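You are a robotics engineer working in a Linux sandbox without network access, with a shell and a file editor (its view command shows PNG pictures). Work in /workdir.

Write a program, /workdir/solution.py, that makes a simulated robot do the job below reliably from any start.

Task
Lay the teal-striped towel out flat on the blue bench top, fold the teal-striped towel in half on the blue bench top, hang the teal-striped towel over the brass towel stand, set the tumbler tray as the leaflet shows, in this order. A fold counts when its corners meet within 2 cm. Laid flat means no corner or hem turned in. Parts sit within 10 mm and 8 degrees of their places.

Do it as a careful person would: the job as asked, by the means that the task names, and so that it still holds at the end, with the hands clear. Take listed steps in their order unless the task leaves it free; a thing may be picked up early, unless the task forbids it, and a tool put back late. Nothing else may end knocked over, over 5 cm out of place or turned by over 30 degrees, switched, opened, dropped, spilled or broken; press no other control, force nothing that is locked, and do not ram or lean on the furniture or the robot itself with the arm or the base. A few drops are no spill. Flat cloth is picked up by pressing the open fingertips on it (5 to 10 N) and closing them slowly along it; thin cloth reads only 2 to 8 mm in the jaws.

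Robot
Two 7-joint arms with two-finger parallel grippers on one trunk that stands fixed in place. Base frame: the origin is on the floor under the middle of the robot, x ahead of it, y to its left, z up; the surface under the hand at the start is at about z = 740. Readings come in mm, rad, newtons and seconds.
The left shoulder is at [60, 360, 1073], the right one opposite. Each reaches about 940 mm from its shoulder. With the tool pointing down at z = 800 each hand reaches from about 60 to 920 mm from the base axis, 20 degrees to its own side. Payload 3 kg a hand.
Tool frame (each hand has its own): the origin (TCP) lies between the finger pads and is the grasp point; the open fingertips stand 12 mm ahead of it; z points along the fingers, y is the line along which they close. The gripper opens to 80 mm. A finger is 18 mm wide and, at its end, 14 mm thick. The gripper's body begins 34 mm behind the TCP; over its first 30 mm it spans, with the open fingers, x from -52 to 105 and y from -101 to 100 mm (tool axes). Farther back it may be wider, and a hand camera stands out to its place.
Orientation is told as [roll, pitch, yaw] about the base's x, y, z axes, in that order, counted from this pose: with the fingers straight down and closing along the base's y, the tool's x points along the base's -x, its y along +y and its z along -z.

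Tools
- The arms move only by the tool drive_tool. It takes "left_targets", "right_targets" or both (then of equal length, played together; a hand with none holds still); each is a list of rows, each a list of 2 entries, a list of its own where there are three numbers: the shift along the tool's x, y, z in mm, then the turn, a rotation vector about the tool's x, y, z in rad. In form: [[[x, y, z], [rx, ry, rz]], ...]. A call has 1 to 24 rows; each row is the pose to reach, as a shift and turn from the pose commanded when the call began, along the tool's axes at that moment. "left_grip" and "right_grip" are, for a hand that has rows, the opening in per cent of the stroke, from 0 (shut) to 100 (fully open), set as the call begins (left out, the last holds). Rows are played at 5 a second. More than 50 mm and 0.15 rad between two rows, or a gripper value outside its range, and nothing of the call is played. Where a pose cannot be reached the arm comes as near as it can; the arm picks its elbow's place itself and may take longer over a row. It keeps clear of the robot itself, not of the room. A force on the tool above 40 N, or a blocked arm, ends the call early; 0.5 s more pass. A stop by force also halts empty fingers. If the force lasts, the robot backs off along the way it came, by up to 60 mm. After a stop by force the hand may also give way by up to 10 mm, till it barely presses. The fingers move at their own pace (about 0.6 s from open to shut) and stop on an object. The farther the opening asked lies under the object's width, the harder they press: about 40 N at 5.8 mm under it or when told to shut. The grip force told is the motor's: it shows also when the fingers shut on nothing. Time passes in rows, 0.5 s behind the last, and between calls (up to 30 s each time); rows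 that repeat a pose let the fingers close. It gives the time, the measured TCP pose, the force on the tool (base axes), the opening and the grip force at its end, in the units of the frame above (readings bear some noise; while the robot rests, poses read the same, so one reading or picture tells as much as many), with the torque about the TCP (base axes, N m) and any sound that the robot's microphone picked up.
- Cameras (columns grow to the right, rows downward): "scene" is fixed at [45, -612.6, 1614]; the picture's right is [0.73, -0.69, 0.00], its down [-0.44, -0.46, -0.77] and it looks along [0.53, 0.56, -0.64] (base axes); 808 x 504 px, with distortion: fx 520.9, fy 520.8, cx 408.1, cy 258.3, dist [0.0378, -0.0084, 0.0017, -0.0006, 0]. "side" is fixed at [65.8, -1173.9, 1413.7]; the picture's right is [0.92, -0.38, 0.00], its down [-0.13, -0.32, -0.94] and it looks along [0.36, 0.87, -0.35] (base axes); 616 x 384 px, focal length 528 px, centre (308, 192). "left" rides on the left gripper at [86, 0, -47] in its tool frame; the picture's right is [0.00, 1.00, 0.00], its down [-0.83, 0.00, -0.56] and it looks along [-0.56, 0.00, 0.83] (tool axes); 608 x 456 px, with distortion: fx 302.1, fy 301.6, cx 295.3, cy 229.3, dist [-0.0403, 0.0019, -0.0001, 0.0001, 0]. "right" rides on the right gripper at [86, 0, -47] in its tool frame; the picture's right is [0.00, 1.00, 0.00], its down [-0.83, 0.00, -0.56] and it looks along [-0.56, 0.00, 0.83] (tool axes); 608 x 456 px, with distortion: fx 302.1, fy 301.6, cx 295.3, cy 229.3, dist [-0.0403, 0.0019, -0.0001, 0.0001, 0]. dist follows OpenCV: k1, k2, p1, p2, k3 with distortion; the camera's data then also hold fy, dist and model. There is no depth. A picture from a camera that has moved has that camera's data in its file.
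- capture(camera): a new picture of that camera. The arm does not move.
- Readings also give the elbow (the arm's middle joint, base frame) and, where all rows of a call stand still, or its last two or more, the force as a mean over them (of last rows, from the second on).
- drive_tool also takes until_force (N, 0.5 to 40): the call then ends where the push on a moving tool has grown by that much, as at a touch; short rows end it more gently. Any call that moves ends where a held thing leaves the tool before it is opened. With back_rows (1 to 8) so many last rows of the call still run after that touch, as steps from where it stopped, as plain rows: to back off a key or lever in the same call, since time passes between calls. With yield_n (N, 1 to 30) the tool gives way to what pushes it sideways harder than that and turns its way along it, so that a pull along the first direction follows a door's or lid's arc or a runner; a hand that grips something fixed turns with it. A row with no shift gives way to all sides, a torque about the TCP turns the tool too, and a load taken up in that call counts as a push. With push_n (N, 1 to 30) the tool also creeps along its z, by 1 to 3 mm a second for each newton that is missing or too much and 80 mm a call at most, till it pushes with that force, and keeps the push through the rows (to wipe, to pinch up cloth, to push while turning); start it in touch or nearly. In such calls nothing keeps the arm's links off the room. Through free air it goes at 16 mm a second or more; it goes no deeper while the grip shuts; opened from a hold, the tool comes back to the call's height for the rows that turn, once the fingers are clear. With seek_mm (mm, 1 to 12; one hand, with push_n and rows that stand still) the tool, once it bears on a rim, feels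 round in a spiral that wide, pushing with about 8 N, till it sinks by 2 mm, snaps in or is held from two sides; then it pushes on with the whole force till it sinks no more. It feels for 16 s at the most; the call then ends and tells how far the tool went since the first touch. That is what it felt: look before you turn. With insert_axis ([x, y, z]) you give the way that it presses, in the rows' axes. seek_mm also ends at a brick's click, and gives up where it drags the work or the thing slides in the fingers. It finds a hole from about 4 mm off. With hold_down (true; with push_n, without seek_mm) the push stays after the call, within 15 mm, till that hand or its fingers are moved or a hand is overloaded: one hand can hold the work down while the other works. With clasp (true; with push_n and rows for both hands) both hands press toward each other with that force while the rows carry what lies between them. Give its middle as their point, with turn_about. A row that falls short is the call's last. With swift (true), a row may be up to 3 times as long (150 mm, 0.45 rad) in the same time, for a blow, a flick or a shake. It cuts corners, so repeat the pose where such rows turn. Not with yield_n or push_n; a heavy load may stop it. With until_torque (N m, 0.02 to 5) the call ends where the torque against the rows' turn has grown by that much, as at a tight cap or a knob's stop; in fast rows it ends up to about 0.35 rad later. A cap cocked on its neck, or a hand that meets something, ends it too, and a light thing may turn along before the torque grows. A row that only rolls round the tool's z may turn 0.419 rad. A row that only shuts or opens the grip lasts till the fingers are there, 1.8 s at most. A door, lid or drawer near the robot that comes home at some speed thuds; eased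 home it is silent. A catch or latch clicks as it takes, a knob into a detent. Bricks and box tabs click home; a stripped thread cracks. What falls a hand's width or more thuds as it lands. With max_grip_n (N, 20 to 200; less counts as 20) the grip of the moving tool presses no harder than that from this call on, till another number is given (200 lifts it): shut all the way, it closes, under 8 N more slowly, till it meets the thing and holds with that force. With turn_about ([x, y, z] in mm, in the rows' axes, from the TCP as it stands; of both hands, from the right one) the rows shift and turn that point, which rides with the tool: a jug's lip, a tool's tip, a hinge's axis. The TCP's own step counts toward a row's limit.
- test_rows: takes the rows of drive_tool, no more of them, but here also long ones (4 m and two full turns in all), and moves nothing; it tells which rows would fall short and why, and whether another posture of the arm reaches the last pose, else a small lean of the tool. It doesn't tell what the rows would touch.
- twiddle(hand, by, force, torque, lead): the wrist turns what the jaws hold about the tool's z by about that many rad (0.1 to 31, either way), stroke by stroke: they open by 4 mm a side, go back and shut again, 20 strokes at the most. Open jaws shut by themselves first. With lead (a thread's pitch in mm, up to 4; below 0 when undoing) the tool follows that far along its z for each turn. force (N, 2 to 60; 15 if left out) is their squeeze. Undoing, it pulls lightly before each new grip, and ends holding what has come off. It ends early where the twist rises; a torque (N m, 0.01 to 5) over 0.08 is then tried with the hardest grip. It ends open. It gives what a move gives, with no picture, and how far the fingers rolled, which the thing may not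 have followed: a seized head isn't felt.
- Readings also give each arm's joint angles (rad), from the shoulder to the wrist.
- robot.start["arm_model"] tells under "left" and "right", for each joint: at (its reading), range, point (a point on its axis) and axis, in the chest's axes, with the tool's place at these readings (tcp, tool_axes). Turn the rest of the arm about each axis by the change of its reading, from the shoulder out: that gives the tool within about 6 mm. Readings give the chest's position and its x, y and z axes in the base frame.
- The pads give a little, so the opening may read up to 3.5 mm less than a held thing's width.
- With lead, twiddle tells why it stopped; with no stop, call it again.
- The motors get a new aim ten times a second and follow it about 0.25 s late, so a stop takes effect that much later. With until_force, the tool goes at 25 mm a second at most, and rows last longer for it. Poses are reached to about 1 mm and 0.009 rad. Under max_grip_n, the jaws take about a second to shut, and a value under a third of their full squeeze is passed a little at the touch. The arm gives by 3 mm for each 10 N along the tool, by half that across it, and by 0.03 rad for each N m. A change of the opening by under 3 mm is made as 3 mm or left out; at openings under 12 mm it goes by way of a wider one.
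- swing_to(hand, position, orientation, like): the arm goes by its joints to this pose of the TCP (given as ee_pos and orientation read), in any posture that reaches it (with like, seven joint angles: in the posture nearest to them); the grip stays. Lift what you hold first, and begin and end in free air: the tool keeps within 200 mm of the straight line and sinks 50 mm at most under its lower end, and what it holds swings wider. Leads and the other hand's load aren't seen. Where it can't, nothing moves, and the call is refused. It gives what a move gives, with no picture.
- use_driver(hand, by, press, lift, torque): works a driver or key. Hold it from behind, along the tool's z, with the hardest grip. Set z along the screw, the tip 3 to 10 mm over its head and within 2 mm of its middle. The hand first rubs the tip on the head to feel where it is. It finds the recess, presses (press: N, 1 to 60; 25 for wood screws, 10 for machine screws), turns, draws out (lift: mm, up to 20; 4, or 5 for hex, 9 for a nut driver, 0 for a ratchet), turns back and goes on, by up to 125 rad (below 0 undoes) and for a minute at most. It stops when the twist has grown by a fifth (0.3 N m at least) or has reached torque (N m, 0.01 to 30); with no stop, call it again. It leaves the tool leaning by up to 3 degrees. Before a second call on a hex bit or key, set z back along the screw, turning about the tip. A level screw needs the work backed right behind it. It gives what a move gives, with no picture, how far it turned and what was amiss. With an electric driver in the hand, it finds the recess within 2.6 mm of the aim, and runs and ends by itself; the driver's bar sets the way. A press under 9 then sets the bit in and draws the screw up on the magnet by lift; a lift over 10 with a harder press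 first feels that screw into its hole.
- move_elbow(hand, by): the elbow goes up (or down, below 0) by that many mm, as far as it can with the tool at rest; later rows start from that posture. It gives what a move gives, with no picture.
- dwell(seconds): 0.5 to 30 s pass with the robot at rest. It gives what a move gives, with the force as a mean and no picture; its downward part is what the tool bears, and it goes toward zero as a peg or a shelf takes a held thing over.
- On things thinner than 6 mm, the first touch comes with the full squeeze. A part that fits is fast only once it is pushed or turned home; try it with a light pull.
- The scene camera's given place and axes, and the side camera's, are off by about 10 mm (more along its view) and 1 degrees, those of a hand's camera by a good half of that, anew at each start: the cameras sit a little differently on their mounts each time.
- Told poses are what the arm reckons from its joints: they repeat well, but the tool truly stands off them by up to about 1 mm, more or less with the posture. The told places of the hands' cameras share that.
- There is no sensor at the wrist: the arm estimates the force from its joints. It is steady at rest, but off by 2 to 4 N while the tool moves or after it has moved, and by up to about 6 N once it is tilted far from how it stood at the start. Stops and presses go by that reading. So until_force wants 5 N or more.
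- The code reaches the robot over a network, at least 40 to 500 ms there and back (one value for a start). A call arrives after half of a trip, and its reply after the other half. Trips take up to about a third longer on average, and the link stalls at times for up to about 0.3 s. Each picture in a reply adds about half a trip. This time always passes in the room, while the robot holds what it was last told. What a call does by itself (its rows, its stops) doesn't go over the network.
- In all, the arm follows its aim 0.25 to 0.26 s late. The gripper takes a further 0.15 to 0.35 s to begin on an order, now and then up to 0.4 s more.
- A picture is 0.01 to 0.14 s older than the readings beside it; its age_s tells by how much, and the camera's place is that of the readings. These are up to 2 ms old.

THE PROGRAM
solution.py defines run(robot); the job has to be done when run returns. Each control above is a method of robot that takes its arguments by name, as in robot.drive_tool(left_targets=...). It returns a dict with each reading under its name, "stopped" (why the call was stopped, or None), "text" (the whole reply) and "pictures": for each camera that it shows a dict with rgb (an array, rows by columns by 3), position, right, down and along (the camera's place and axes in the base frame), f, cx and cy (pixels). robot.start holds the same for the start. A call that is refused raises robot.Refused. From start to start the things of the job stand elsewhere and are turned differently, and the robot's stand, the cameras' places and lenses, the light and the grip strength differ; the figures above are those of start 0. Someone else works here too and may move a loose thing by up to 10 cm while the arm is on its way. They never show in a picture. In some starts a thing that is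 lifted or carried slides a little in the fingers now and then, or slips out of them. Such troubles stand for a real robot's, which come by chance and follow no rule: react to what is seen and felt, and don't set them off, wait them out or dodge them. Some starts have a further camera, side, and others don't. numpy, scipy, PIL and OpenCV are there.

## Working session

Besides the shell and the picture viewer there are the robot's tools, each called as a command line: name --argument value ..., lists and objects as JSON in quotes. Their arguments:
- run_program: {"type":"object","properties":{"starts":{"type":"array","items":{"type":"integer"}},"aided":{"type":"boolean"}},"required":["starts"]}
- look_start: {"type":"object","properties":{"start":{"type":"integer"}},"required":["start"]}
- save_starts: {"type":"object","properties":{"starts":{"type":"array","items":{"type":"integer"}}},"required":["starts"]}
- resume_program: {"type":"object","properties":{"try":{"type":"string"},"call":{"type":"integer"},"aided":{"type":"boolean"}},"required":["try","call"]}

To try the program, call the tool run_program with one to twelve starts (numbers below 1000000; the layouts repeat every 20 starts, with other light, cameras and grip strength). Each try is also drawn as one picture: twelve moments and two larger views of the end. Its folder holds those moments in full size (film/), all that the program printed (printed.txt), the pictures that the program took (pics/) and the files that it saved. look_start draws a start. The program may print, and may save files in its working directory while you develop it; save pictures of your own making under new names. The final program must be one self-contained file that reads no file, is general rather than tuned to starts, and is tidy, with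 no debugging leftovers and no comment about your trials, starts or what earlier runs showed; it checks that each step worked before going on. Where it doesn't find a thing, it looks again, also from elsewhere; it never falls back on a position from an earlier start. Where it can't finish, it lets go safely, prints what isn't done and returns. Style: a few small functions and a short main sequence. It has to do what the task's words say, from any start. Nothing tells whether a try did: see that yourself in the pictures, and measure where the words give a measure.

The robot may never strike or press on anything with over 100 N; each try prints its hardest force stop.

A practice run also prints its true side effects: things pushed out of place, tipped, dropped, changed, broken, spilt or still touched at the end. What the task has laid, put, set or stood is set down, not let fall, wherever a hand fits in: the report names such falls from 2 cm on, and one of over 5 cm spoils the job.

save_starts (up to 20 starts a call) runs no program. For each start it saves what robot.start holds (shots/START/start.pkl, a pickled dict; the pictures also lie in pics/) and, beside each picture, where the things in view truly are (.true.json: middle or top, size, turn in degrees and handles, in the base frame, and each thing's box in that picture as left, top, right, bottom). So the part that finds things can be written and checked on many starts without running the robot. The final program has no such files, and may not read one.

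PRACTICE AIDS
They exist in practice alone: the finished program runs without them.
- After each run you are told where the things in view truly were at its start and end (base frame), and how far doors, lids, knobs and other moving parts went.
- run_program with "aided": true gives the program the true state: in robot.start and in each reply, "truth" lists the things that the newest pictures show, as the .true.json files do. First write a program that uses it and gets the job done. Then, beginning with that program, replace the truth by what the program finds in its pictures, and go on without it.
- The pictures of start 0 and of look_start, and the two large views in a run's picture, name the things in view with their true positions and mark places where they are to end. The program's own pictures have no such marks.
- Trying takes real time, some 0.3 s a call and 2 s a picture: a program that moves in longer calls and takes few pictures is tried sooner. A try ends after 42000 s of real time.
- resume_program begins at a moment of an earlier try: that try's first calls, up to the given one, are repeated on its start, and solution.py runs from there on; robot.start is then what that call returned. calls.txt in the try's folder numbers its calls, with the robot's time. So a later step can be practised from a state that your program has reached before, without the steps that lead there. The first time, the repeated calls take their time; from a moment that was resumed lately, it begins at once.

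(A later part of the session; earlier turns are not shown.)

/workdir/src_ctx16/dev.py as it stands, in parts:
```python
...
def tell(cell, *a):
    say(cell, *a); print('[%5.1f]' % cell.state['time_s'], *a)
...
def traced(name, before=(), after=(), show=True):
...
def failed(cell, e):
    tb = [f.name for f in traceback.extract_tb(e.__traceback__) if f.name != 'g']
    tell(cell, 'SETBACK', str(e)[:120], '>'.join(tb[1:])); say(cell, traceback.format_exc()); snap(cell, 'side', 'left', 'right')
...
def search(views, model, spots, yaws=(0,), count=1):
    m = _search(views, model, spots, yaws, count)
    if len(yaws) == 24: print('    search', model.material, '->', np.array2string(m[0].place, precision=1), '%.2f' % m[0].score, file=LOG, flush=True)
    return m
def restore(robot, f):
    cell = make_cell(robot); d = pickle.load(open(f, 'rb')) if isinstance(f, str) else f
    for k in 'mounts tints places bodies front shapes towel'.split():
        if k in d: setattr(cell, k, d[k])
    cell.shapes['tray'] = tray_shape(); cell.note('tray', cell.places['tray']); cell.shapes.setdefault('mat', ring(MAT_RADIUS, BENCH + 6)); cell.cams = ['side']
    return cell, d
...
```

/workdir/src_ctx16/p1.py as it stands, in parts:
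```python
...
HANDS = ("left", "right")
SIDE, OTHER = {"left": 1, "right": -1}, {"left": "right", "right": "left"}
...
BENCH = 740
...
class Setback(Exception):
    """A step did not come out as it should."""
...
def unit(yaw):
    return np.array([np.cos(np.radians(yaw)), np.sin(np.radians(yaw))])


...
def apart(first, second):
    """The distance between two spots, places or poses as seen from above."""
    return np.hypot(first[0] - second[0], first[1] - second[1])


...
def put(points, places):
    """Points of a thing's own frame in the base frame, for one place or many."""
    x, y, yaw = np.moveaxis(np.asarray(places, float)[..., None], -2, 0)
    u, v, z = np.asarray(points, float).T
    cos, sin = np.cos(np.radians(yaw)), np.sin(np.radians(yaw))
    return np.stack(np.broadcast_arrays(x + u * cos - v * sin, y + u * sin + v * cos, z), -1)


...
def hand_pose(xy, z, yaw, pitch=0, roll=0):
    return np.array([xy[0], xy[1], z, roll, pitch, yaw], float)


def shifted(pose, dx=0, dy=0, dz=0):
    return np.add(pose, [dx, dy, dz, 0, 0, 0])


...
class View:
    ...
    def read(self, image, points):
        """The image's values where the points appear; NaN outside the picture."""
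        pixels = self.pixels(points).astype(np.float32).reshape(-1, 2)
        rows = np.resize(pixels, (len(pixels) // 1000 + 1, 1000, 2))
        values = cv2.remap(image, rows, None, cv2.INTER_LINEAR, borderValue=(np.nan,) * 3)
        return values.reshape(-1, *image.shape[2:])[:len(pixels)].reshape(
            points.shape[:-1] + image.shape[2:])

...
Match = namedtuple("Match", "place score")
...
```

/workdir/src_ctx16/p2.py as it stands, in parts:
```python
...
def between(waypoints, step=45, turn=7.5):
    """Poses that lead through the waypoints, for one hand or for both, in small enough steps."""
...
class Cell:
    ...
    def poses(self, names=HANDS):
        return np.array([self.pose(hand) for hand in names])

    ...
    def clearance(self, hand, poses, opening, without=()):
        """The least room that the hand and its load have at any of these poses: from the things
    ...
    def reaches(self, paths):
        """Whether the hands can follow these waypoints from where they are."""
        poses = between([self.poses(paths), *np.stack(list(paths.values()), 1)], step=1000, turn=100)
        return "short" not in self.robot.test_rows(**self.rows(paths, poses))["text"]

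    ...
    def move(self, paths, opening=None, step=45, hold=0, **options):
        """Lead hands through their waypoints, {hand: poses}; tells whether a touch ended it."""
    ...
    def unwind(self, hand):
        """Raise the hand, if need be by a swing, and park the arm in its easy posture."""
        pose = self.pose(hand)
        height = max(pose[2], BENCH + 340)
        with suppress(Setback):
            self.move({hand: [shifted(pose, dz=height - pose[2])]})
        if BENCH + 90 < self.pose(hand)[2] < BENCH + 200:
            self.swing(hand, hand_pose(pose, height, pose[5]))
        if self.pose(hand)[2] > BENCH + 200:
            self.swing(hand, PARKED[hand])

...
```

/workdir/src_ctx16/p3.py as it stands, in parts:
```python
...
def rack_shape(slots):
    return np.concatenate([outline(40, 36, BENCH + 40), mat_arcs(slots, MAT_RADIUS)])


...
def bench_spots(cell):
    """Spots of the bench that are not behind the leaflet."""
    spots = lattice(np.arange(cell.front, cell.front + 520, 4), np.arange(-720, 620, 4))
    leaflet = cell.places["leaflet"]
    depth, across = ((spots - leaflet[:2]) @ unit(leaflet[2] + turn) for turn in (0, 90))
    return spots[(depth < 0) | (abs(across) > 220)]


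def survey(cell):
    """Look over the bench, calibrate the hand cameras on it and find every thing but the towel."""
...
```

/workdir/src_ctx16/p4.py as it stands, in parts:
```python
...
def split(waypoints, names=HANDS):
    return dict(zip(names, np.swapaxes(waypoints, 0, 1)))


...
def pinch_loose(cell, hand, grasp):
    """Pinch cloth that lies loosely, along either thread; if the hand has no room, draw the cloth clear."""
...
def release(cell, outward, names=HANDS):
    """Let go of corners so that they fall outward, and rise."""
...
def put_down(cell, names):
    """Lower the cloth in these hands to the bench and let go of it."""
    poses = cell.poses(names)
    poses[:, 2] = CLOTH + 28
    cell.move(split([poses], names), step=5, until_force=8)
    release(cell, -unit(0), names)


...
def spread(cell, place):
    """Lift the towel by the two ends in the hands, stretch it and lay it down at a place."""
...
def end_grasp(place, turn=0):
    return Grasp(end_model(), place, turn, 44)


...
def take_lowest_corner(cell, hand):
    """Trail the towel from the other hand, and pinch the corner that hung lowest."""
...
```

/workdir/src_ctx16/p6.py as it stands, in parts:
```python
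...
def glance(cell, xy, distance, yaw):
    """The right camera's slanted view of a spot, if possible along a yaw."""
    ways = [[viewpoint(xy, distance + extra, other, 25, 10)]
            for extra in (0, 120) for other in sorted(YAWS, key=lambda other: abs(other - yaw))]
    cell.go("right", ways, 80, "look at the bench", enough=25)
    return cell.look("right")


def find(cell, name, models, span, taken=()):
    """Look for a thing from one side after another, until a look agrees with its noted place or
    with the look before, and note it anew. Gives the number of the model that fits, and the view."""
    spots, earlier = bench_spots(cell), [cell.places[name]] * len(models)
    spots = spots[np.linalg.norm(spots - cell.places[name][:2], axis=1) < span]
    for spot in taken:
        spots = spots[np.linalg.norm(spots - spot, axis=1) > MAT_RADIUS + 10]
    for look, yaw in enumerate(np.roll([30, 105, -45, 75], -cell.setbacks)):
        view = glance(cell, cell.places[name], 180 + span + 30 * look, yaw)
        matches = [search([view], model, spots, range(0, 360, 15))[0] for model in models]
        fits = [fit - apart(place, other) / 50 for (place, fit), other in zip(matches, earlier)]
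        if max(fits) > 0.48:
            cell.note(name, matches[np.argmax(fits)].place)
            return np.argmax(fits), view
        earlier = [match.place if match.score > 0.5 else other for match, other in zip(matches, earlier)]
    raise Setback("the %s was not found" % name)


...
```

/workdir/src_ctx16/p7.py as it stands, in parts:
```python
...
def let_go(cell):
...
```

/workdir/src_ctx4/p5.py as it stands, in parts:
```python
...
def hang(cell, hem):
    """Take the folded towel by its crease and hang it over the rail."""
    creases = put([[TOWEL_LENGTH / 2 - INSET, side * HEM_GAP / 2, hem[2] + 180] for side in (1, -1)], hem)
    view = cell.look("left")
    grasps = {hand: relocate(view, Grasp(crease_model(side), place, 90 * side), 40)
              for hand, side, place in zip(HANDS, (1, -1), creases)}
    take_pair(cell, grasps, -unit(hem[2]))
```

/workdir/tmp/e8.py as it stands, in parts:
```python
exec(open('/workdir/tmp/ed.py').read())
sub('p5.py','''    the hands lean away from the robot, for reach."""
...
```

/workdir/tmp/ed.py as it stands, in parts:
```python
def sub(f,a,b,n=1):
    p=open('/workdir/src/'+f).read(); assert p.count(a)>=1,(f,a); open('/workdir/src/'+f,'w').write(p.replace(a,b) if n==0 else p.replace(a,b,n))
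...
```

View /workdir/runs/142_start1532/film.png

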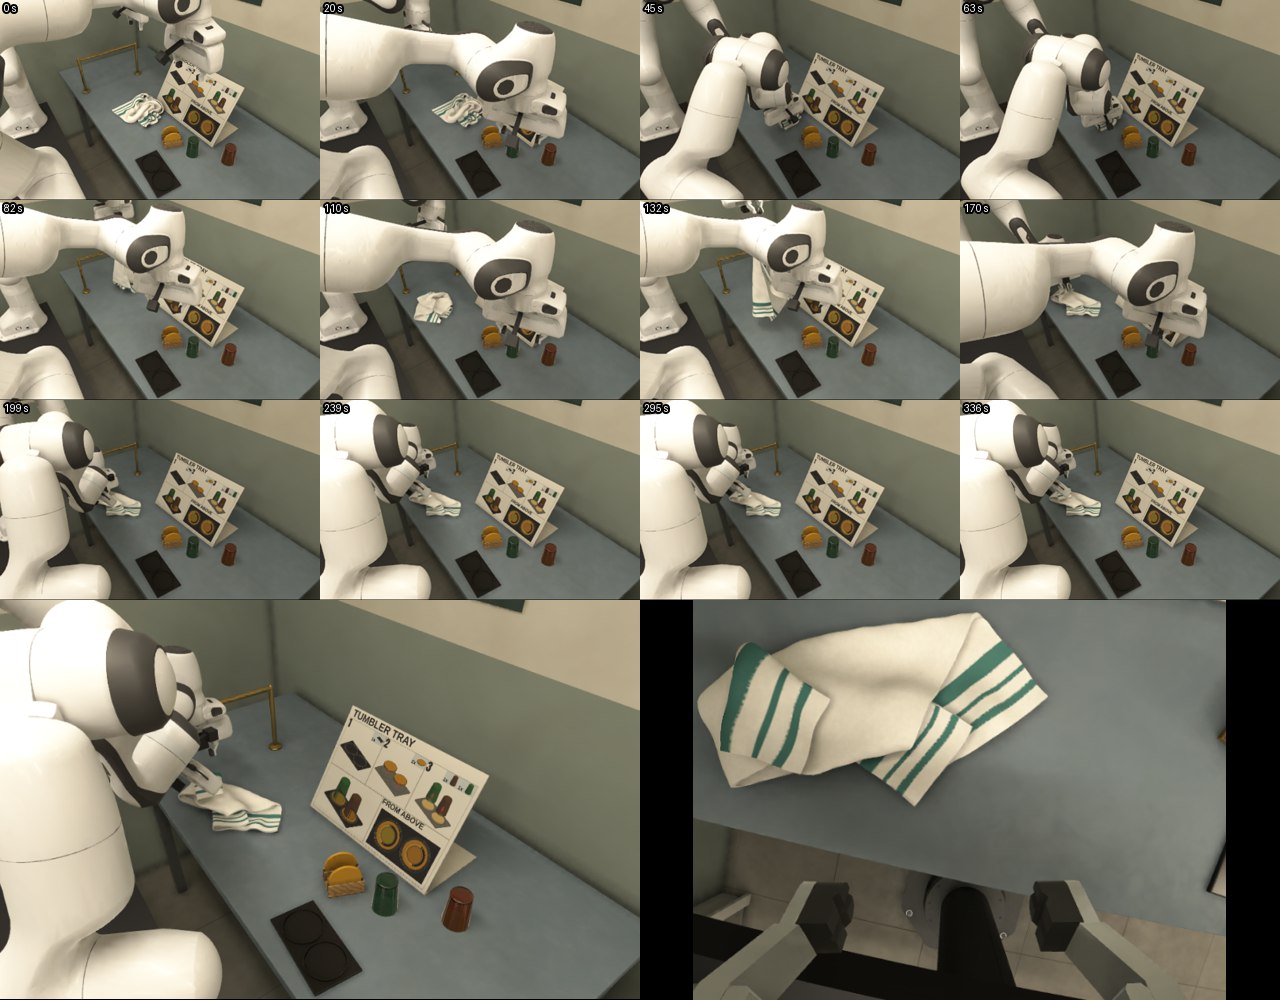

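```bash
cd /workdir && python3 - <<'EOF'
import json,numpy as np
np.set_printoptions(precision=0,suppress=True,linewidth=200)
for l in open('runs/142_start1532/joints.txt'):
    d=json.loads(l)
    if 135<d['t']<225: print('%.1f'%d['t'],d['n'][:5],d['where'][-45:],*[f"{h[0]} {np.array(d[h][1])} {np.degrees(d[h][2])} el {np.array(d[h][3])}" for h in('left','right')], 'ODD' if d['odd'] else '')
EOF
sed -n 260,508p src/p4.py; grep -n "" runs/142_start1532/calls.txt | sed -n '1,5p'
```

```text
135.4 drive y_anew>take_diagonal>take_lowest_corner>trail l [ 446.  238. 1100.] [  0. -19. -90.] el [ -22.  341. 1389.] r [ 420. -302. 1120.] [ 0.  0. 32.] el [ -55. -345. 1378.] 
139.0 drive y_anew>take_diagonal>take_lowest_corner>trail l [446. 307. 840.] [ -0.  -0. -90.] el [ 160.  353. 1384.] r [ 420. -302. 1120.] [ 0.  0. 32.] el [ -55. -345. 1378.] 
142.2 drive anew>take_diagonal>take_lowest_corner>peek>go l [446. 307. 840.] [ -0.  -0. -90.] el [ 159.  353. 1384.] r [435.  -6. 953.] [-0. 10. 75.] el [ 164. -289. 1374.] 
145.1 drive ake_lowest_corner>pinch_loose>pinch>go>unwind l [446. 307. 840.] [ -0.  -0. -90.] el [ 159.  353. 1384.] r [ 434.   -7. 1079.] [-0. 10. 75.] el [ 112. -303. 1390.] 
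147.7 swing west_corner>pinch_loose>pinch>go>unwind>swing l [446. 307. 840.] [ -0.  -0. -90.] el [ 159.  353. 1384.] r [ 421. -450. 1120.] [-0. -0. 33.] el [ -59. -444. 1365.] 
153.6 drive gonal>take_lowest_corner>pinch_loose>slide>go l [446. 307. 840.] [ -0.  -0. -90.] el [ 160.  353. 1384.] r [439. 148. 847.] [ -0.  30. -40.] el [ 237. -188. 1287.] 
155.3 drive ke_lowest_corner>pinch_loose>slide>touch_down l [446. 307. 840.] [ -0.  -0. -90.] el [ 159.  353. 1384.] r [415. 168. 792.] [  0.  30. -40.] el [ 245. -166. 1259.] 
159.1 drive ke_lowest_corner>pinch_loose>slide>touch_down l [446. 307. 840.] [ -0.  -0. -90.] el [ 159.  353. 1384.] r [403. 179. 762.] [  0.  30. -40.] el [ 250. -153. 1240.] 
160.1 drive est_corner>pinch_loose>slide>touch_down>press l [446. 307. 840.] [ -0.  -0. -90.] el [ 159.  353. 1384.] r [403. 178. 761.] [  0.  30. -40.] el [ 250. -153. 1240.] 
161.7 drive al>take_lowest_corner>pinch_loose>slide>press l [446. 307. 840.] [ -0.  -0. -90.] el [ 159.  353. 1384.] r [448. 162. 760.] [  0.  30. -39.] el [ 267. -161. 1228.] 
162.9 drive diagonal>take_lowest_corner>pinch_loose>slide l [446. 307. 840.] [ -0.  -0. -90.] el [ 160.  353. 1384.] r [487. 127. 842.] [ -0.  30. -40.] el [ 257. -193. 1272.] 
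166.7 drive ake_lowest_corner>pinch_loose>pinch>go>unwind l [446. 307. 840.] [ -0.  -0. -90.] el [ 159.  353. 1384.] r [ 486.  128. 1081.] [ -0.  30. -40.] el [ 203. -243. 1342.] 
169.9 swing west_corner>pinch_loose>pinch>go>unwind>swing l [446. 307. 840.] [ -0.  -0. -90.] el [ 159.  353. 1384.] r [ 420. -450. 1120.] [-0. -0. 32.] el [ -59. -444. 1365.] 
174.5 drive gonal>take_lowest_corner>pinch_loose>pinch>go l [446. 307. 840.] [ -0.  -0. -90.] el [ 159.  353. 1384.] r [ 402. -148.  983.] [  0.  15. 113.] el [  69. -380. 1399.] 
177.7 drive gonal>take_lowest_corner>pinch_loose>pinch>go l [446. 307. 840.] [ -0.  -0. -90.] el [ 159.  353. 1384.] r [390. 152. 846.] [   0.   30. -167.] el [ 165. -172. 1318.] 
178.8 drive ake_lowest_corner>pinch_loose>pinch>go>unwind l [446. 307. 840.] [ -0.  -0. -90.] el [ 159.  353. 1384.] r [390. 152. 868.] [  -0.   30. -167.] el [ 161. -184. 1329.] ODD
185.1 drive ake_lowest_corner>pinch_loose>slide>go>unwind l [446. 307. 840.] [ -0.  -0. -90.] el [ 160.  353. 1384.] r [390. 152. 868.] [  -0.   30. -167.] el [ 161. -184. 1329.] ODD
193.6 dwell let_go l [446. 307. 840.] [ -0.  -0. -90.] el [ 160.  353. 1384.] r [390. 152. 868.] [  -0.   30. -167.] el [ 161. -184. 1329.] 
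197.8 drive let_go>lay_down>put_down l [446. 307. 784.] [  0.  -0. -90.] el [ 225.  404. 1351.] r [390. 152. 868.] [  -0.   30. -167.] el [ 161. -184. 1329.] 
199.4 drive let_go>lay_down>put_down>release l [424. 307. 783.] [  0.  -0. -89.] el [ 217.  399. 1357.] r [390. 152. 868.] [  -0.   30. -167.] el [ 161. -184. 1329.] 
200.2 drive let_go>lay_down>put_down>release l [425. 307. 818.] [  0.  -0. -89.] el [ 175.  383. 1378.] r [391. 152. 867.] [   0.   30. -167.] el [ 161. -184. 1329.] 
201.8 drive let_go>open_and_rise>grip l [424. 306. 818.] [ -0.  -1. -89.] el [ 175.  383. 1378.] r [390. 152. 868.] [  -0.   30. -167.] el [ 161. -184. 1329.] 
203.8 drive let_go>open_and_rise l [425. 307. 898.] [ -0.  -1. -90.] el [  66.  269. 1387.] r [390. 152. 868.] [  -0.   30. -167.] el [ 161. -184. 1329.] 
205.2 drive let_go>open_and_rise>grip l [425. 307. 898.] [ -0.  -0. -90.] el [  66.  269. 1387.] r [390. 152. 868.] [  -0.   30. -167.] el [ 161. -184. 1329.] 
206.6 drive let_go>open_and_rise l [425. 307. 898.] [ -0.  -0. -90.] el [  66.  269. 1387.] r [370. 147. 932.] [  -0.   30. -167.] el [ 137. -225. 1360.] ODD
207.9 drive flat_step>overview>park>go>unwind l [425. 307. 898.] [ -0.  -0. -90.] el [  66.  269. 1387.] r [370. 147. 932.] [  -0.   30. -167.] el [ 137. -225. 1360.] ODD
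211.5 dwell let_go l [425. 307. 898.] [ -0.  -0. -90.] el [  66.  269. 1387.] r [370. 147. 932.] [  -0.   30. -167.] el [ 137. -225. 1360.] 
212.7 drive flat_step>overview>park>go>unwind l [425. 307. 898.] [ -0.  -0. -90.] el [  66.  269. 1387.] r [370. 147. 932.] [  -0.   30. -167.] el [ 137. -225. 1360.] ODD
216.3 dwell let_go l [425. 307. 898.] [ -0.  -0. -90.] el [  66.  269. 1387.] r [370. 147. 932.] [  -0.   30. -167.] el [ 137. -225. 1360.] 
217.6 drive flat_step>overview>park>go>unwind l [425. 307. 898.] [ -0.  -0. -90.] el [  66.  269. 1387.] r [370. 147. 932.] [  -0.   30. -167.] el [ 137. -225. 1360.] ODD
221.1 dwell let_go l [425. 307. 898.] [ -0.  -0. -90.] el [  66.  269. 1387.] r [370. 147. 932.] [  -0.   30. -167.] el [ 137. -225. 1360.] 
224.2 dwell let_go l [425. 307. 898.] [ -0.  -0. -90.] el [  66.  269. 1387.] r [370. 147. 932.] [  -0.   30. -167.] el [ 137. -225. 1360.] 
def plan_flat(cell, lift):
    """The place to lay the towel, between the stand and the other things. After a lift by its
    diagonal, the end next to the stand must leave room for a hand."""
    def path(place):
        poses = lay_path(cell, place)
        away = [shifted(poses[-1], -22, 0, dz) for dz in (0, 35)]
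        return poses + (sweep_path(poses[-1]) if lift == "edge" else away)
    beside = cell.places["stand"][1] - TOWEL_LENGTH / 2
    places = lattice(cell.front + np.arange(170, 275, 10), beside - np.arange(50, 150, 5), [0])
    cramp = np.linalg.norm(places[:, :2] - [130, 220] - SHOULDER["right"][:2], axis=1)
    merit = (0.5 * np.minimum(bench_room(cell, places), 25) + np.minimum(bench_room(cell, places, ["tray"]), 15)
             + 0.2 * np.minimum(cramp, 290) - 0.05 * places[:, 0] - 0.05 * abs(places[:, 1] - beside + 90)
             - (lift == "diagonal") * 5 * np.maximum(places[:, 1] - beside + 85, 0))
    return choose(places[np.argsort(-merit)], lambda place: path_room(cell, path(place)),
                  lambda place: cell.reaches(split(path(place))), "lay the towel out", enough=8)


def bare_right_corner(cell, spot):
    """The grasp at the towel's right corner, which is drawn out if pleats lie on it."""
    for tries_left in (2, 1, 0):
        view = peek(cell, "right", spot)
        place, fit = find_corner(view, tip_model, NEAR_RIGHT, spot[:2] + [0, 140], 160)
        if fit < 0.5:
            raise Setback("the towel's second corner does not show")
        tip = put(patch(-1, [18], [1]), place)[0, :2]
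        spot = np.maximum(tip + 45 * unit(place[2] + 90), [cell.front + 12, -np.inf])
        if not tries_left or score([view], [stripe_cue(-1, (20, 28, 36, 44))], place) > 0.25:
            return Grasp(tip_model(-1), place, 0)
        slide(cell, "right", [(tip, spot)], 0, turns=place[2] - MID_YAW["right"] + np.array([-90, -65, 90, 0]))


def take_near_edge(cell, view, middle):
    """Pinch the left corner and draw it aside, out of the right hand's way; pinch the right corner."""
    left, right = (find_corner(view, tip_model, corner, middle) for corner in (NEAR_LEFT, NEAR_RIGHT))
    if left.score < 0.5:
        raise Setback("no corner of the towel shows")
    pinch_loose(cell, "left", Grasp(tip_model(1), left.place, 0))
    y = cell.places["stand"][1] - 145
    distinct = right.score > 0.6 and apart(right.place, left.place) > 60
    other = right.place if distinct else np.array([cell.front + 100, y - 300])
    x = max(left.place[0], 340, other[0] + np.sqrt(max(250 ** 2 - (y - other[1]) ** 2, 0)))
    cell.move({"left": [backed_off(cell.pose("left"), 40), hand_pose([x, y], BENCH + 90, -90)]}, step=25)
    pinch(cell, "right", bare_right_corner(cell, other))


def spread(cell, place):
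    """Lift the towel by the two ends in the hands, stretch it and lay it down at a place."""
    clear = np.array([backed_off(pose, 60) for pose in cell.poses()])
    aside = min(cell.places["stand"][1] - 150 - clear[0, 1], 0)
    high = np.array([hand_pose([np.clip(x, 380, 680), y + aside], max(z, BENCH + 280), yaw)
                     for x, y, z, _, _, yaw in clear])
    past_rail = clear + (high - clear) * [0.4, 0.8, 0.4, 0.4, 0.4, 0]
    carry(cell, [clear, past_rail, high, both(place, 100, BENCH + 380, np.clip(held(cell)[1], 250, 390))])
    taut = carry(cell, [both(place, 100, BENCH + 380, 442)], step=5, until_force=10)
    if held(cell)[1] < 340:
        raise Setback("the hands hold too short a piece of the towel")
    path = lay_path(cell, place, held(cell)[1] - 10 * taut - 4)
    carry(cell, path[:1], hold=2)
    carry(cell, path[1:], step=20)


def sweep_off(cell):
    """Let go of an edge that was pinched from its far side, and would stay turned in."""
    poses = cell.poses()
    *brush, up = sweep_path(poses)
    cell.move(split([poses]), max(map(cell.width, HANDS)) + 12, hold=2)
    cell.pinching.clear()
    cell.move(split(brush), step=6)
    cell.move(split([up]), 44)


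def end_grasp(place, turn=0):
    return Grasp(end_model(), place, turn, 44)


def fetch(cell):
    """Look for the towel all along the bench, and draw it toward the free part."""
    cell.towel, spots = free_middle(cell), bench_spots(cell)[::11]
    rings = put(ring(10, CLOTH), np.c_[spots, np.zeros(len(spots))])
    for aside in (310, 80, -150):
        view = overview(cell, cell.towel + [40, aside, 0])
        cloth, striped = (shown([view], material, rings).mean(1) > 0.7 for material in ("cloth", "striped"))
        if np.any(cloth & striped):
            heap = np.median(spots[cloth & striped], 0)
            shift = np.clip(apart(heap, cell.towel), 30, 200) * unit(bearing(cell.towel[:2] - heap))
            starts = sorted((spot for spot in spots[cloth] if apart(spot, heap) < 200), key=lambda spot: -spot @ shift)
            return slide(cell, "left", [(start, start + shift) for start in starts[:36:3]], 0)


def take_any_end(cell, view):
    """Pinch whatever sticks out of the heap; tells with which hand."""
    for place, fit in search([view], end_model(), bench_spots(cell)[::3], range(0, 360, 20), 4):
        hand = "left" if place[1] > 60 else "right"
        if fit > 0.5:
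            with suppress(Setback):
                cell.park(OTHER[hand])
                pinch(cell, hand, end_grasp(place, wrap(place[2], MID_YAW[hand], 180) - place[2]))
                return hand
    fetch(cell)
    raise Setback("no end of the towel could be taken")


def take_lowest_corner(cell, hand):
    """Trail the towel from the other hand, and pinch the corner that hung lowest."""
    trail(cell, OTHER[hand])
    guess = np.array([*(cell.towel[:2] + [0, 110 * SIDE[hand]]), -90 * SIDE[hand]])
    place, fit = locate([peek(cell, hand, guess)], end_model(), guess, 150, 60)
    if fit < 0.5:
        raise Setback("the towel's end does not show")
    pinch_loose(cell, hand, end_grasp(place))


def take_diagonal(cell, view):
    """Get two opposite corners of any heap into the hands. Spread by them, the towel bares a long edge."""
    hand = take_any_end(cell, view)
    take_lowest_corner(cell, OTHER[hand])
    put_down(cell, [hand])
    take_lowest_corner(cell, hand)


def stripe_shown(view, place, side):
    """How many pixels show of the broad stripe that begins near a corner."""
    parts = cv2.connectedComponents((view.maps["teal"] > 0.5).astype(np.uint8))[1]
    pixels = view.pixels(put(patch(side, range(56, 84, 3)), place))
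    columns, rows = np.clip(pixels, 0, np.flip(parts.shape) - 1).astype(int).T
    return max((np.sum(parts == part) for part in set(parts[rows, columns]) - {0}), default=0)


def follow_edge(view, place, side):
    """Trace the shade along the long edge that begins at a corner. Gives the share of the edge
    that shows, and roughly the place of the corner at its other end."""
    along, across = np.arange(80, EDGE_GAP, 3), np.arange(-60, 160, 1.5)
    points = put(patch(side, along, across), place).reshape(len(along), -1, 3)
    light = np.nan_to_num(view.read(view.logs(), points)[..., 2])
    steps = ramp(np.roll(light, -3, 1) - light, 0.015, 0.06) * np.roll(shown([view], "cloth", points), -4, 1)
    sums = np.where(abs(across) < 9, 0, -np.inf)
    for row in steps:
        sums = np.maximum(sums, maximum_filter1d(sums, 3) - 0.15) + row
    bend = side * bearing([EDGE_GAP, across[sums.argmax()]])
    end = place[:2] + (EDGE_GAP - 10) * unit(place[2] + bend)
    return sums.max() / len(along), np.array([*end, place[2] + 1.5 * bend + 180])


def find_long_edge(cell, view):
    """The left and right grasp at a long edge with an open corner, if there is one. The more
    shows of the edge and of its corners' broad stripes, the less lies on top of it."""
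    edges, least = [], 0.88 if cell.lifts[-2:] == 2 * ["edge"] else 0.5
    for side, ahead in itertools.product((1, -1), (-90, 90)):
        yaws = ahead + np.arange(-54, 55, 6)
        for place, fit in search([view], corner_model(side, 2.2), bench_spots(cell), yaws, 2):
            share, guess = follow_edge(view, place, side)
            corner = locate([view], corner_model(-side, 2.2), guess, 50, 36)
            end = locate([view], end_model(), guess, 70, 48)
            square = corner.score > 0.7
            if share > least and fit > 0.55 and (square or end.score > 0.55):
                second = Grasp(tip_model(-side), corner.place, 0) if square else end_grasp(end.place)
                stripes = (fit * stripe_shown(view, place, side)
                           + square * corner.score * stripe_shown(view, corner.place, -side))
                doubt = 1 if square or side * ahead > 0 else 4     # on the robot's side it may be a mere crease
                grasps = [Grasp(tip_model(side), place, 0), second]
                edges.append((stripes * share ** 8 / doubt, grasps[::-np.sign(ahead)]))
    return max(edges, key=lambda edge: edge[0])[1] if edges else None


def untuck(cell, spots, index, size):
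    """Stroke the towel inward beside a corner that is turned under, so that it rolls out, and back."""
    inward = unit(cell.towel[2] + bearing(-np.array(CORNERS[index])))
    tip = spots[index ^ 1] + spots[index ^ 2] - spots[index ^ 3] - INSET * np.sqrt(2) * inward
    starts = [tip + (1.5 * size + extra) * inward for extra in (38, 60, 90)]
    slide(cell, HANDS[index % 2], [(start, start + (2 * size + 25) * inward, start) for start in starts], 0)


def smooth(cell, hand, spot, pull):
    """Draw a corner outward until the ridge behind it is gone, pressing as near it as there is room."""
    shift, along = pull * (1 + 6 / np.linalg.norm(pull)), unit(bearing(pull))
    shift[0] = max(shift[0], cell.front + 15 - spot[0])
    aside = unit(wrap(bearing(pull) + 90, bearing(cell.towel[:2] - spot), 180))
    starts = [spot + off * aside - back * along for off in (0, 25, 50, 80) for back in (0, 15, 30, 60)]
    slide(cell, hand, [(start, start + shift) for start in starts], 0)


def slide_clear(cell, place):
    """Draw the flat towel off what it lies on, as far as the stand allows; tells whether it did."""
    shifts = lattice(range(-20, 21, 5), range(0, 81, 5), [0])
    room = bench_room(cell, place + shifts)
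    free = bench_room(cell, place + shifts, set(cell.bodies) - {"stand"}) > 6
    best = np.argmax(np.minimum(room, 6) - 0.05 * np.linalg.norm(shifts, axis=1) + 100 * free)
    needed = bench_room(cell, place[None])[0] < min(-4, room[best] - 12)
    if needed:
        spots = put([[0, along, 0] for along in (215, 190, 160)], place)[:, :2]
        slide(cell, "left", [(spot, spot + shifts[best, :2]) for spot in spots], 70)
    return needed


def touch_up(cell, spots, blunt):
    """Tells whether an outspread towel lies quite flat and free; if not, mends its worst flaw."""
    cell.towel = np.array([*spots.mean(0), bearing(np.array(CORNERS)[:, 1] @ spots) - 90])
    short = np.linalg.norm(slack(spots), axis=2)
    pulls = slack(spots)[range(4), short.argmax(1)]
    overhang = cell.front + INSET - 2 - spots[:2, 0]
    if overhang.max() > 0:
        worst = overhang.argmax()
        return smooth(cell, HANDS[worst], spots[worst + 2], np.array([overhang[worst] + 12, 0]))
    worst = blunt.argmax()
    if blunt[worst] > BLUNT:
        return untuck(cell, spots, worst, max(blunt[worst], short[worst].max()))
    if short.max() < 10:
        return not slide_clear(cell, cell.towel)
    room = np.linalg.norm(cell.obstacles()[:, None, :2] - spots - pulls, axis=2).min(0)
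    merit = short.sum(1) + np.minimum(room, 50) - [0, 0, 5, 5] - 1000 * (short.max(1) < 10)
    worst = merit.argmax()
    return smooth(cell, HANDS[worst % 2], spots[worst], pulls[worst])


def lay_anew(cell, view):
    """Lift the towel and lay it down: an untouched heap by its two near corners, any other by a
    long edge or, if none shows or that has not helped, by a diagonal."""
    untouched = not cell.lifts and cell.setbacks < 2
    edge = not untouched and cell.lifts[-5:] != 5 * ["edge"] and find_long_edge(cell, view)
    lift = "corners" if untouched else "edge" if edge else "diagonal"
    place, cell.touch_ups = plan_flat(cell, lift), 0
    if untouched:
        take_near_edge(cell, view, cell.towel)
    cell.lifts.append(lift)
    if lift == "diagonal":
        take_diagonal(cell, view)
    for hand, grasp in zip(HANDS, edge or ()):
        pinch_loose(cell, hand, grasp)
    cell.towel = place
    spread(cell, place)
    return sweep_off(cell) if edge else release(cell, -unit(0))


def flat_step(cell):
    """Tells whether the towel lies flat; if not, does the next thing toward that."""
    view = overview(cell, cell.towel)
    places, fits = map(np.array, zip(*(find_corner(view, corner_model, corner, cell.towel) for corner in CORNERS)))
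    short = np.linalg.norm(slack(places[:, :2]), axis=2)
    DEBUG(cell, 'flat', np.round(fits, 2).tolist(), short.max(1), places[:, :2].ravel())
    if fits.min() > 0.45 and short.max() < (90 if cell.touch_ups < 6 else 10):
        blunt = np.array([bluntness(view, place, side_of(corner)) for place, corner in zip(places, CORNERS)])
        DEBUG(cell, 'blunt', blunt)
        edge_turned_under = max(short[0, 2], short[1, 3]) > 30 + 2 * blunt.max()
        corner_stays_under = blunt.max() > BLUNT and cell.touch_ups > 2
        if not (edge_turned_under or corner_stays_under):
            cell.touch_ups += 1
            with suppress(OutOfReach):
                return touch_up(cell, places[:, :2], blunt)
    return lay_anew(cell, view)
1:1 0.1 s capture
2:2 0.3 s capture
3:3 2.1 s drive_tool
4:4 2.2 s capture
5:5 2.4 s capture
```

```bash
cd /workdir && cat > tmp/e9.py <<'EOF'
exec(open('/workdir/tmp/ed.py').read())
sub('p2.py','''        """Raise the hand, if need be by a swing, and park the arm in its easy posture."""
        pose = self.pose(hand)
        height = max(pose[2], BENCH + 340)
        with suppress(Setback):
            self.move({hand: [shifted(pose, dz=height - pose[2])]})
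''','''        """Raise the hand, if need be round the other arm or by a swing, and park the arm in its easy posture."""
        pose = self.pose(hand)
        height = max(pose[2], BENCH + 340)
        ways = [[shifted(pose, 0, aside * SIDE[hand], dz) for dz in (0, height - pose[2])] for aside in (0, 60, 120)]
        clear = [way for way in ways[1:] if self.clearance(hand, between([pose, *way], 25), 80, ["gripper"]) > 5]
        with suppress(Setback):
            self.move({hand: next((way for way in ways[:1] + clear if self.reaches({hand: way})), ways[0])})
''')
sub('p7.py','''    cell.pinching.clear()


def persist''','''    cell.pinching.clear()
    if apart(*cell.poses()) < 200:         # either arm may be in the other's way
        for hand in HANDS:
            cell.unwind(hand)


def persist''')
sub('p6.py','''    """Look for a thing from one side after another, until a look agrees with its noted place or
    with the look before, and note it anew. Gives the number of the model that fits, and the view."""
    spots, earlier = bench_spots(cell), [cell.places[name]] * len(models)
    spots = spots[np.linalg.norm(spots - cell.places[name][:2], axis=1) < span]
''','''    """Look for a thing from one side after another, ever wider, until a look agrees with its noted place
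    or with the look before, and note it anew. Gives the number of the model that fits, and the view."""
    spots, aim = bench_spots(cell), cell.places[name]
    earlier = [aim] * len(models)
''')
sub('p6.py','''np.roll([30, 105, -45, 75], -cell.setbacks)):
        view = glance(cell, cell.places[name], 180 + span + 30 * look, yaw)
        matches = [search([view], model, spots, range(0, 360, 15))[0] for model in models]
''','''np.roll([30, 105, -45, 75, 0], -cell.setbacks)):
        view = glance(cell, aim, 180 + span + 30 * look, yaw)
        near = spots[np.linalg.norm(spots - aim[:2], axis=1) < span + 80 * look]
        matches = [search([view], model, near, range(0, 360, 15))[0] for model in models]
''')
sub('p6.py','''for match, other in zip(matches, earlier)]
    raise Setback("the %s was not found" % name)''','''for match, other in zip(matches, earlier)]
        aim = max([Match(aim, 0.5), *matches], key=lambda match: match.score).place
    raise Setback("the %s was not found" % name)''')
EOF
python3 tmp/e9.py; grep -n " 371.5 s\| 369.3 s" runs/142_start1524/calls.txt; grep -n " 177.7 s\| 206.6 s" runs/142_start1532/calls.txt; ls runs/142_start1524/*.pkl runs/142_start1532/*.pkl
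cat > src/t.py <<'EOF'
for n in 'plan_flat pinch slide trail spread put_down lay_down untuck smooth take_any_end hem_shift plan_fold pick_up set_down lay_mat stand_up'.split(): traced(n)
def run(robot):
    if robot.start['time_s'] > 300:
        cell, d = restore(robot, '/workdir/runs/142_start1524/hang.pkl')
        cell.bodies['rack'] = put(rack_shape(()), cell.places['rack'])
        cell.load, cell.taken_at = 'green', hand_pose([562, -380], 803, 30, 15); cell.bodies.pop('green')
        cell.setbacks = 1; let_go(cell)
        with suppress(Setback): persist(cell, glass_step, 'green', 1)
        persist(cell, glass_step, 'brown', -1); persist(cell, glass_step, 'green', 1)
    else:
        cell, d = restore(robot, '/workdir/runs/142_start1532/survey.pkl'); cell.cams = []
        cell.lifts, cell.setbacks = ['corners', 'diagonal'], 1
        if robot.start['time_s'] < 190:
            cell.pinching = {'left'}
            try:
                pinch_loose(cell, 'right', end_grasp(np.array([407, 190.5, 92.6])))
                put_down(cell, ['left']); take_lowest_corner(cell, 'left')
                cell.towel = np.array([486., 133, 0]); spread(cell, cell.towel); release(cell, -unit(0))
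            except Setback as e:
                failed(cell, e); let_go(cell)
        else:
            let_go(cell)
        persist(cell, flat_step, tries=20)
    tell(cell, 'ok', cell.lifts, cell.setbacks)
EOF
./make.sh src/dev.py src/t.py
```

```text
208:208 369.3 s drive_tool
210:210 371.5 s drive_tool
138:138 177.7 s drive_tool
212:212 206.6 s drive_tool
runs/142_start1524/flat.pkl
runs/142_start1524/fold.pkl
runs/142_start1524/hang.pkl
runs/142_start1524/survey.pkl
runs/142_start1532/survey.pkl
1932 solution.py
```

resume_program --try "142_start1524" --call 210

```text
start 1524: the program ran to its end; ended at 677 s after 215 calls; force stops 0; side effects: none; picture: runs/143_start1524/film.png
truly, at the start (base frame, mm): 
truly, at the end (base frame, mm): teal-striped towel middle [537.0, 460.0, 913.0], its own corners [[685.0, 482.0, 867.0], [390.0, 479.0, 872.0], [392.0, 475.0, 853.0], [685.0, 475.0, 853.0]], 14% lying open; blue bench top top [665.0, 70.0, 740.0], turned -90.0 degrees; tumbler tray middle [430.0, -276.0, 744.0], turned 83.0 degrees; round mat middle [424.0, -325.0, 749.0], turned 115.0 degrees; tooth glass middle [437.0, -230.0, 795.0], turned 40.0 degrees; round mat middle [436.0, -232.0, 749.0], turned 115.0 degrees; tooth glass middle [426.0, -323.0, 795.0], turned -118.0 degrees; coaster rack middle [606.0, -225.0, 757.0], turned -70.0 degrees
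[415.7] SETBACK an arm did not reach its pose glass_step>stand_up>pick_up>move
[466.4] LEANT glass_step>stand_up>pick_up ['the right forearm leant on something, up to 46 N', 'hardest press of base, trunk or arm so far: 45 N']
[466.4] SETBACK stopped in row 13 (right hand): the arm was blocked (forearm on something outside); the commanded pose is now the measur glass_step>stand_up>pick_up>move
[471.0] LEANT let_go ['the right forearm leant on something, up to 14 N', 'hardest press of base, trunk or arm so far: 45 N']
[472.4] LEANT let_go>open_and_rise>grip ['the right forearm leant on something, up to 12 N', 'hardest press of base, trunk or arm so far: 45 N']
[474.3] LEANT let_go>open_and_rise ['the right forearm leant on something, up to 12 N', 'hardest press of base, trunk or arm so far: 45 N']
[563.5] SETBACK an arm did not reach its pose glass_step>stand_up>open_and_rise>move
[676.3] ok [] 4
```

resume_program --try "142_start1532" --call 138

```text
start 1532: the program ran to its end; ended at 368 s after 107 calls; force stops 0; side effects: none; picture: runs/144_start1532/film.png
truly, at the start (base frame, mm): 
truly, at the end (base frame, mm): 
[367.5] ok ['corners', 'diagonal', 'edge'] 1
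```

resume_program --try "142_start1532" --call 212

```text
start 1532: the program ran to its end; ended at 432 s after 129 calls; force stops 0; side effects: none; picture: runs/145_start1532/film.png
truly, at the start (base frame, mm): 
truly, at the end (base frame, mm): 
[431.3] ok ['corners', 'diagonal', 'diagonal', 'edge'] 1
```

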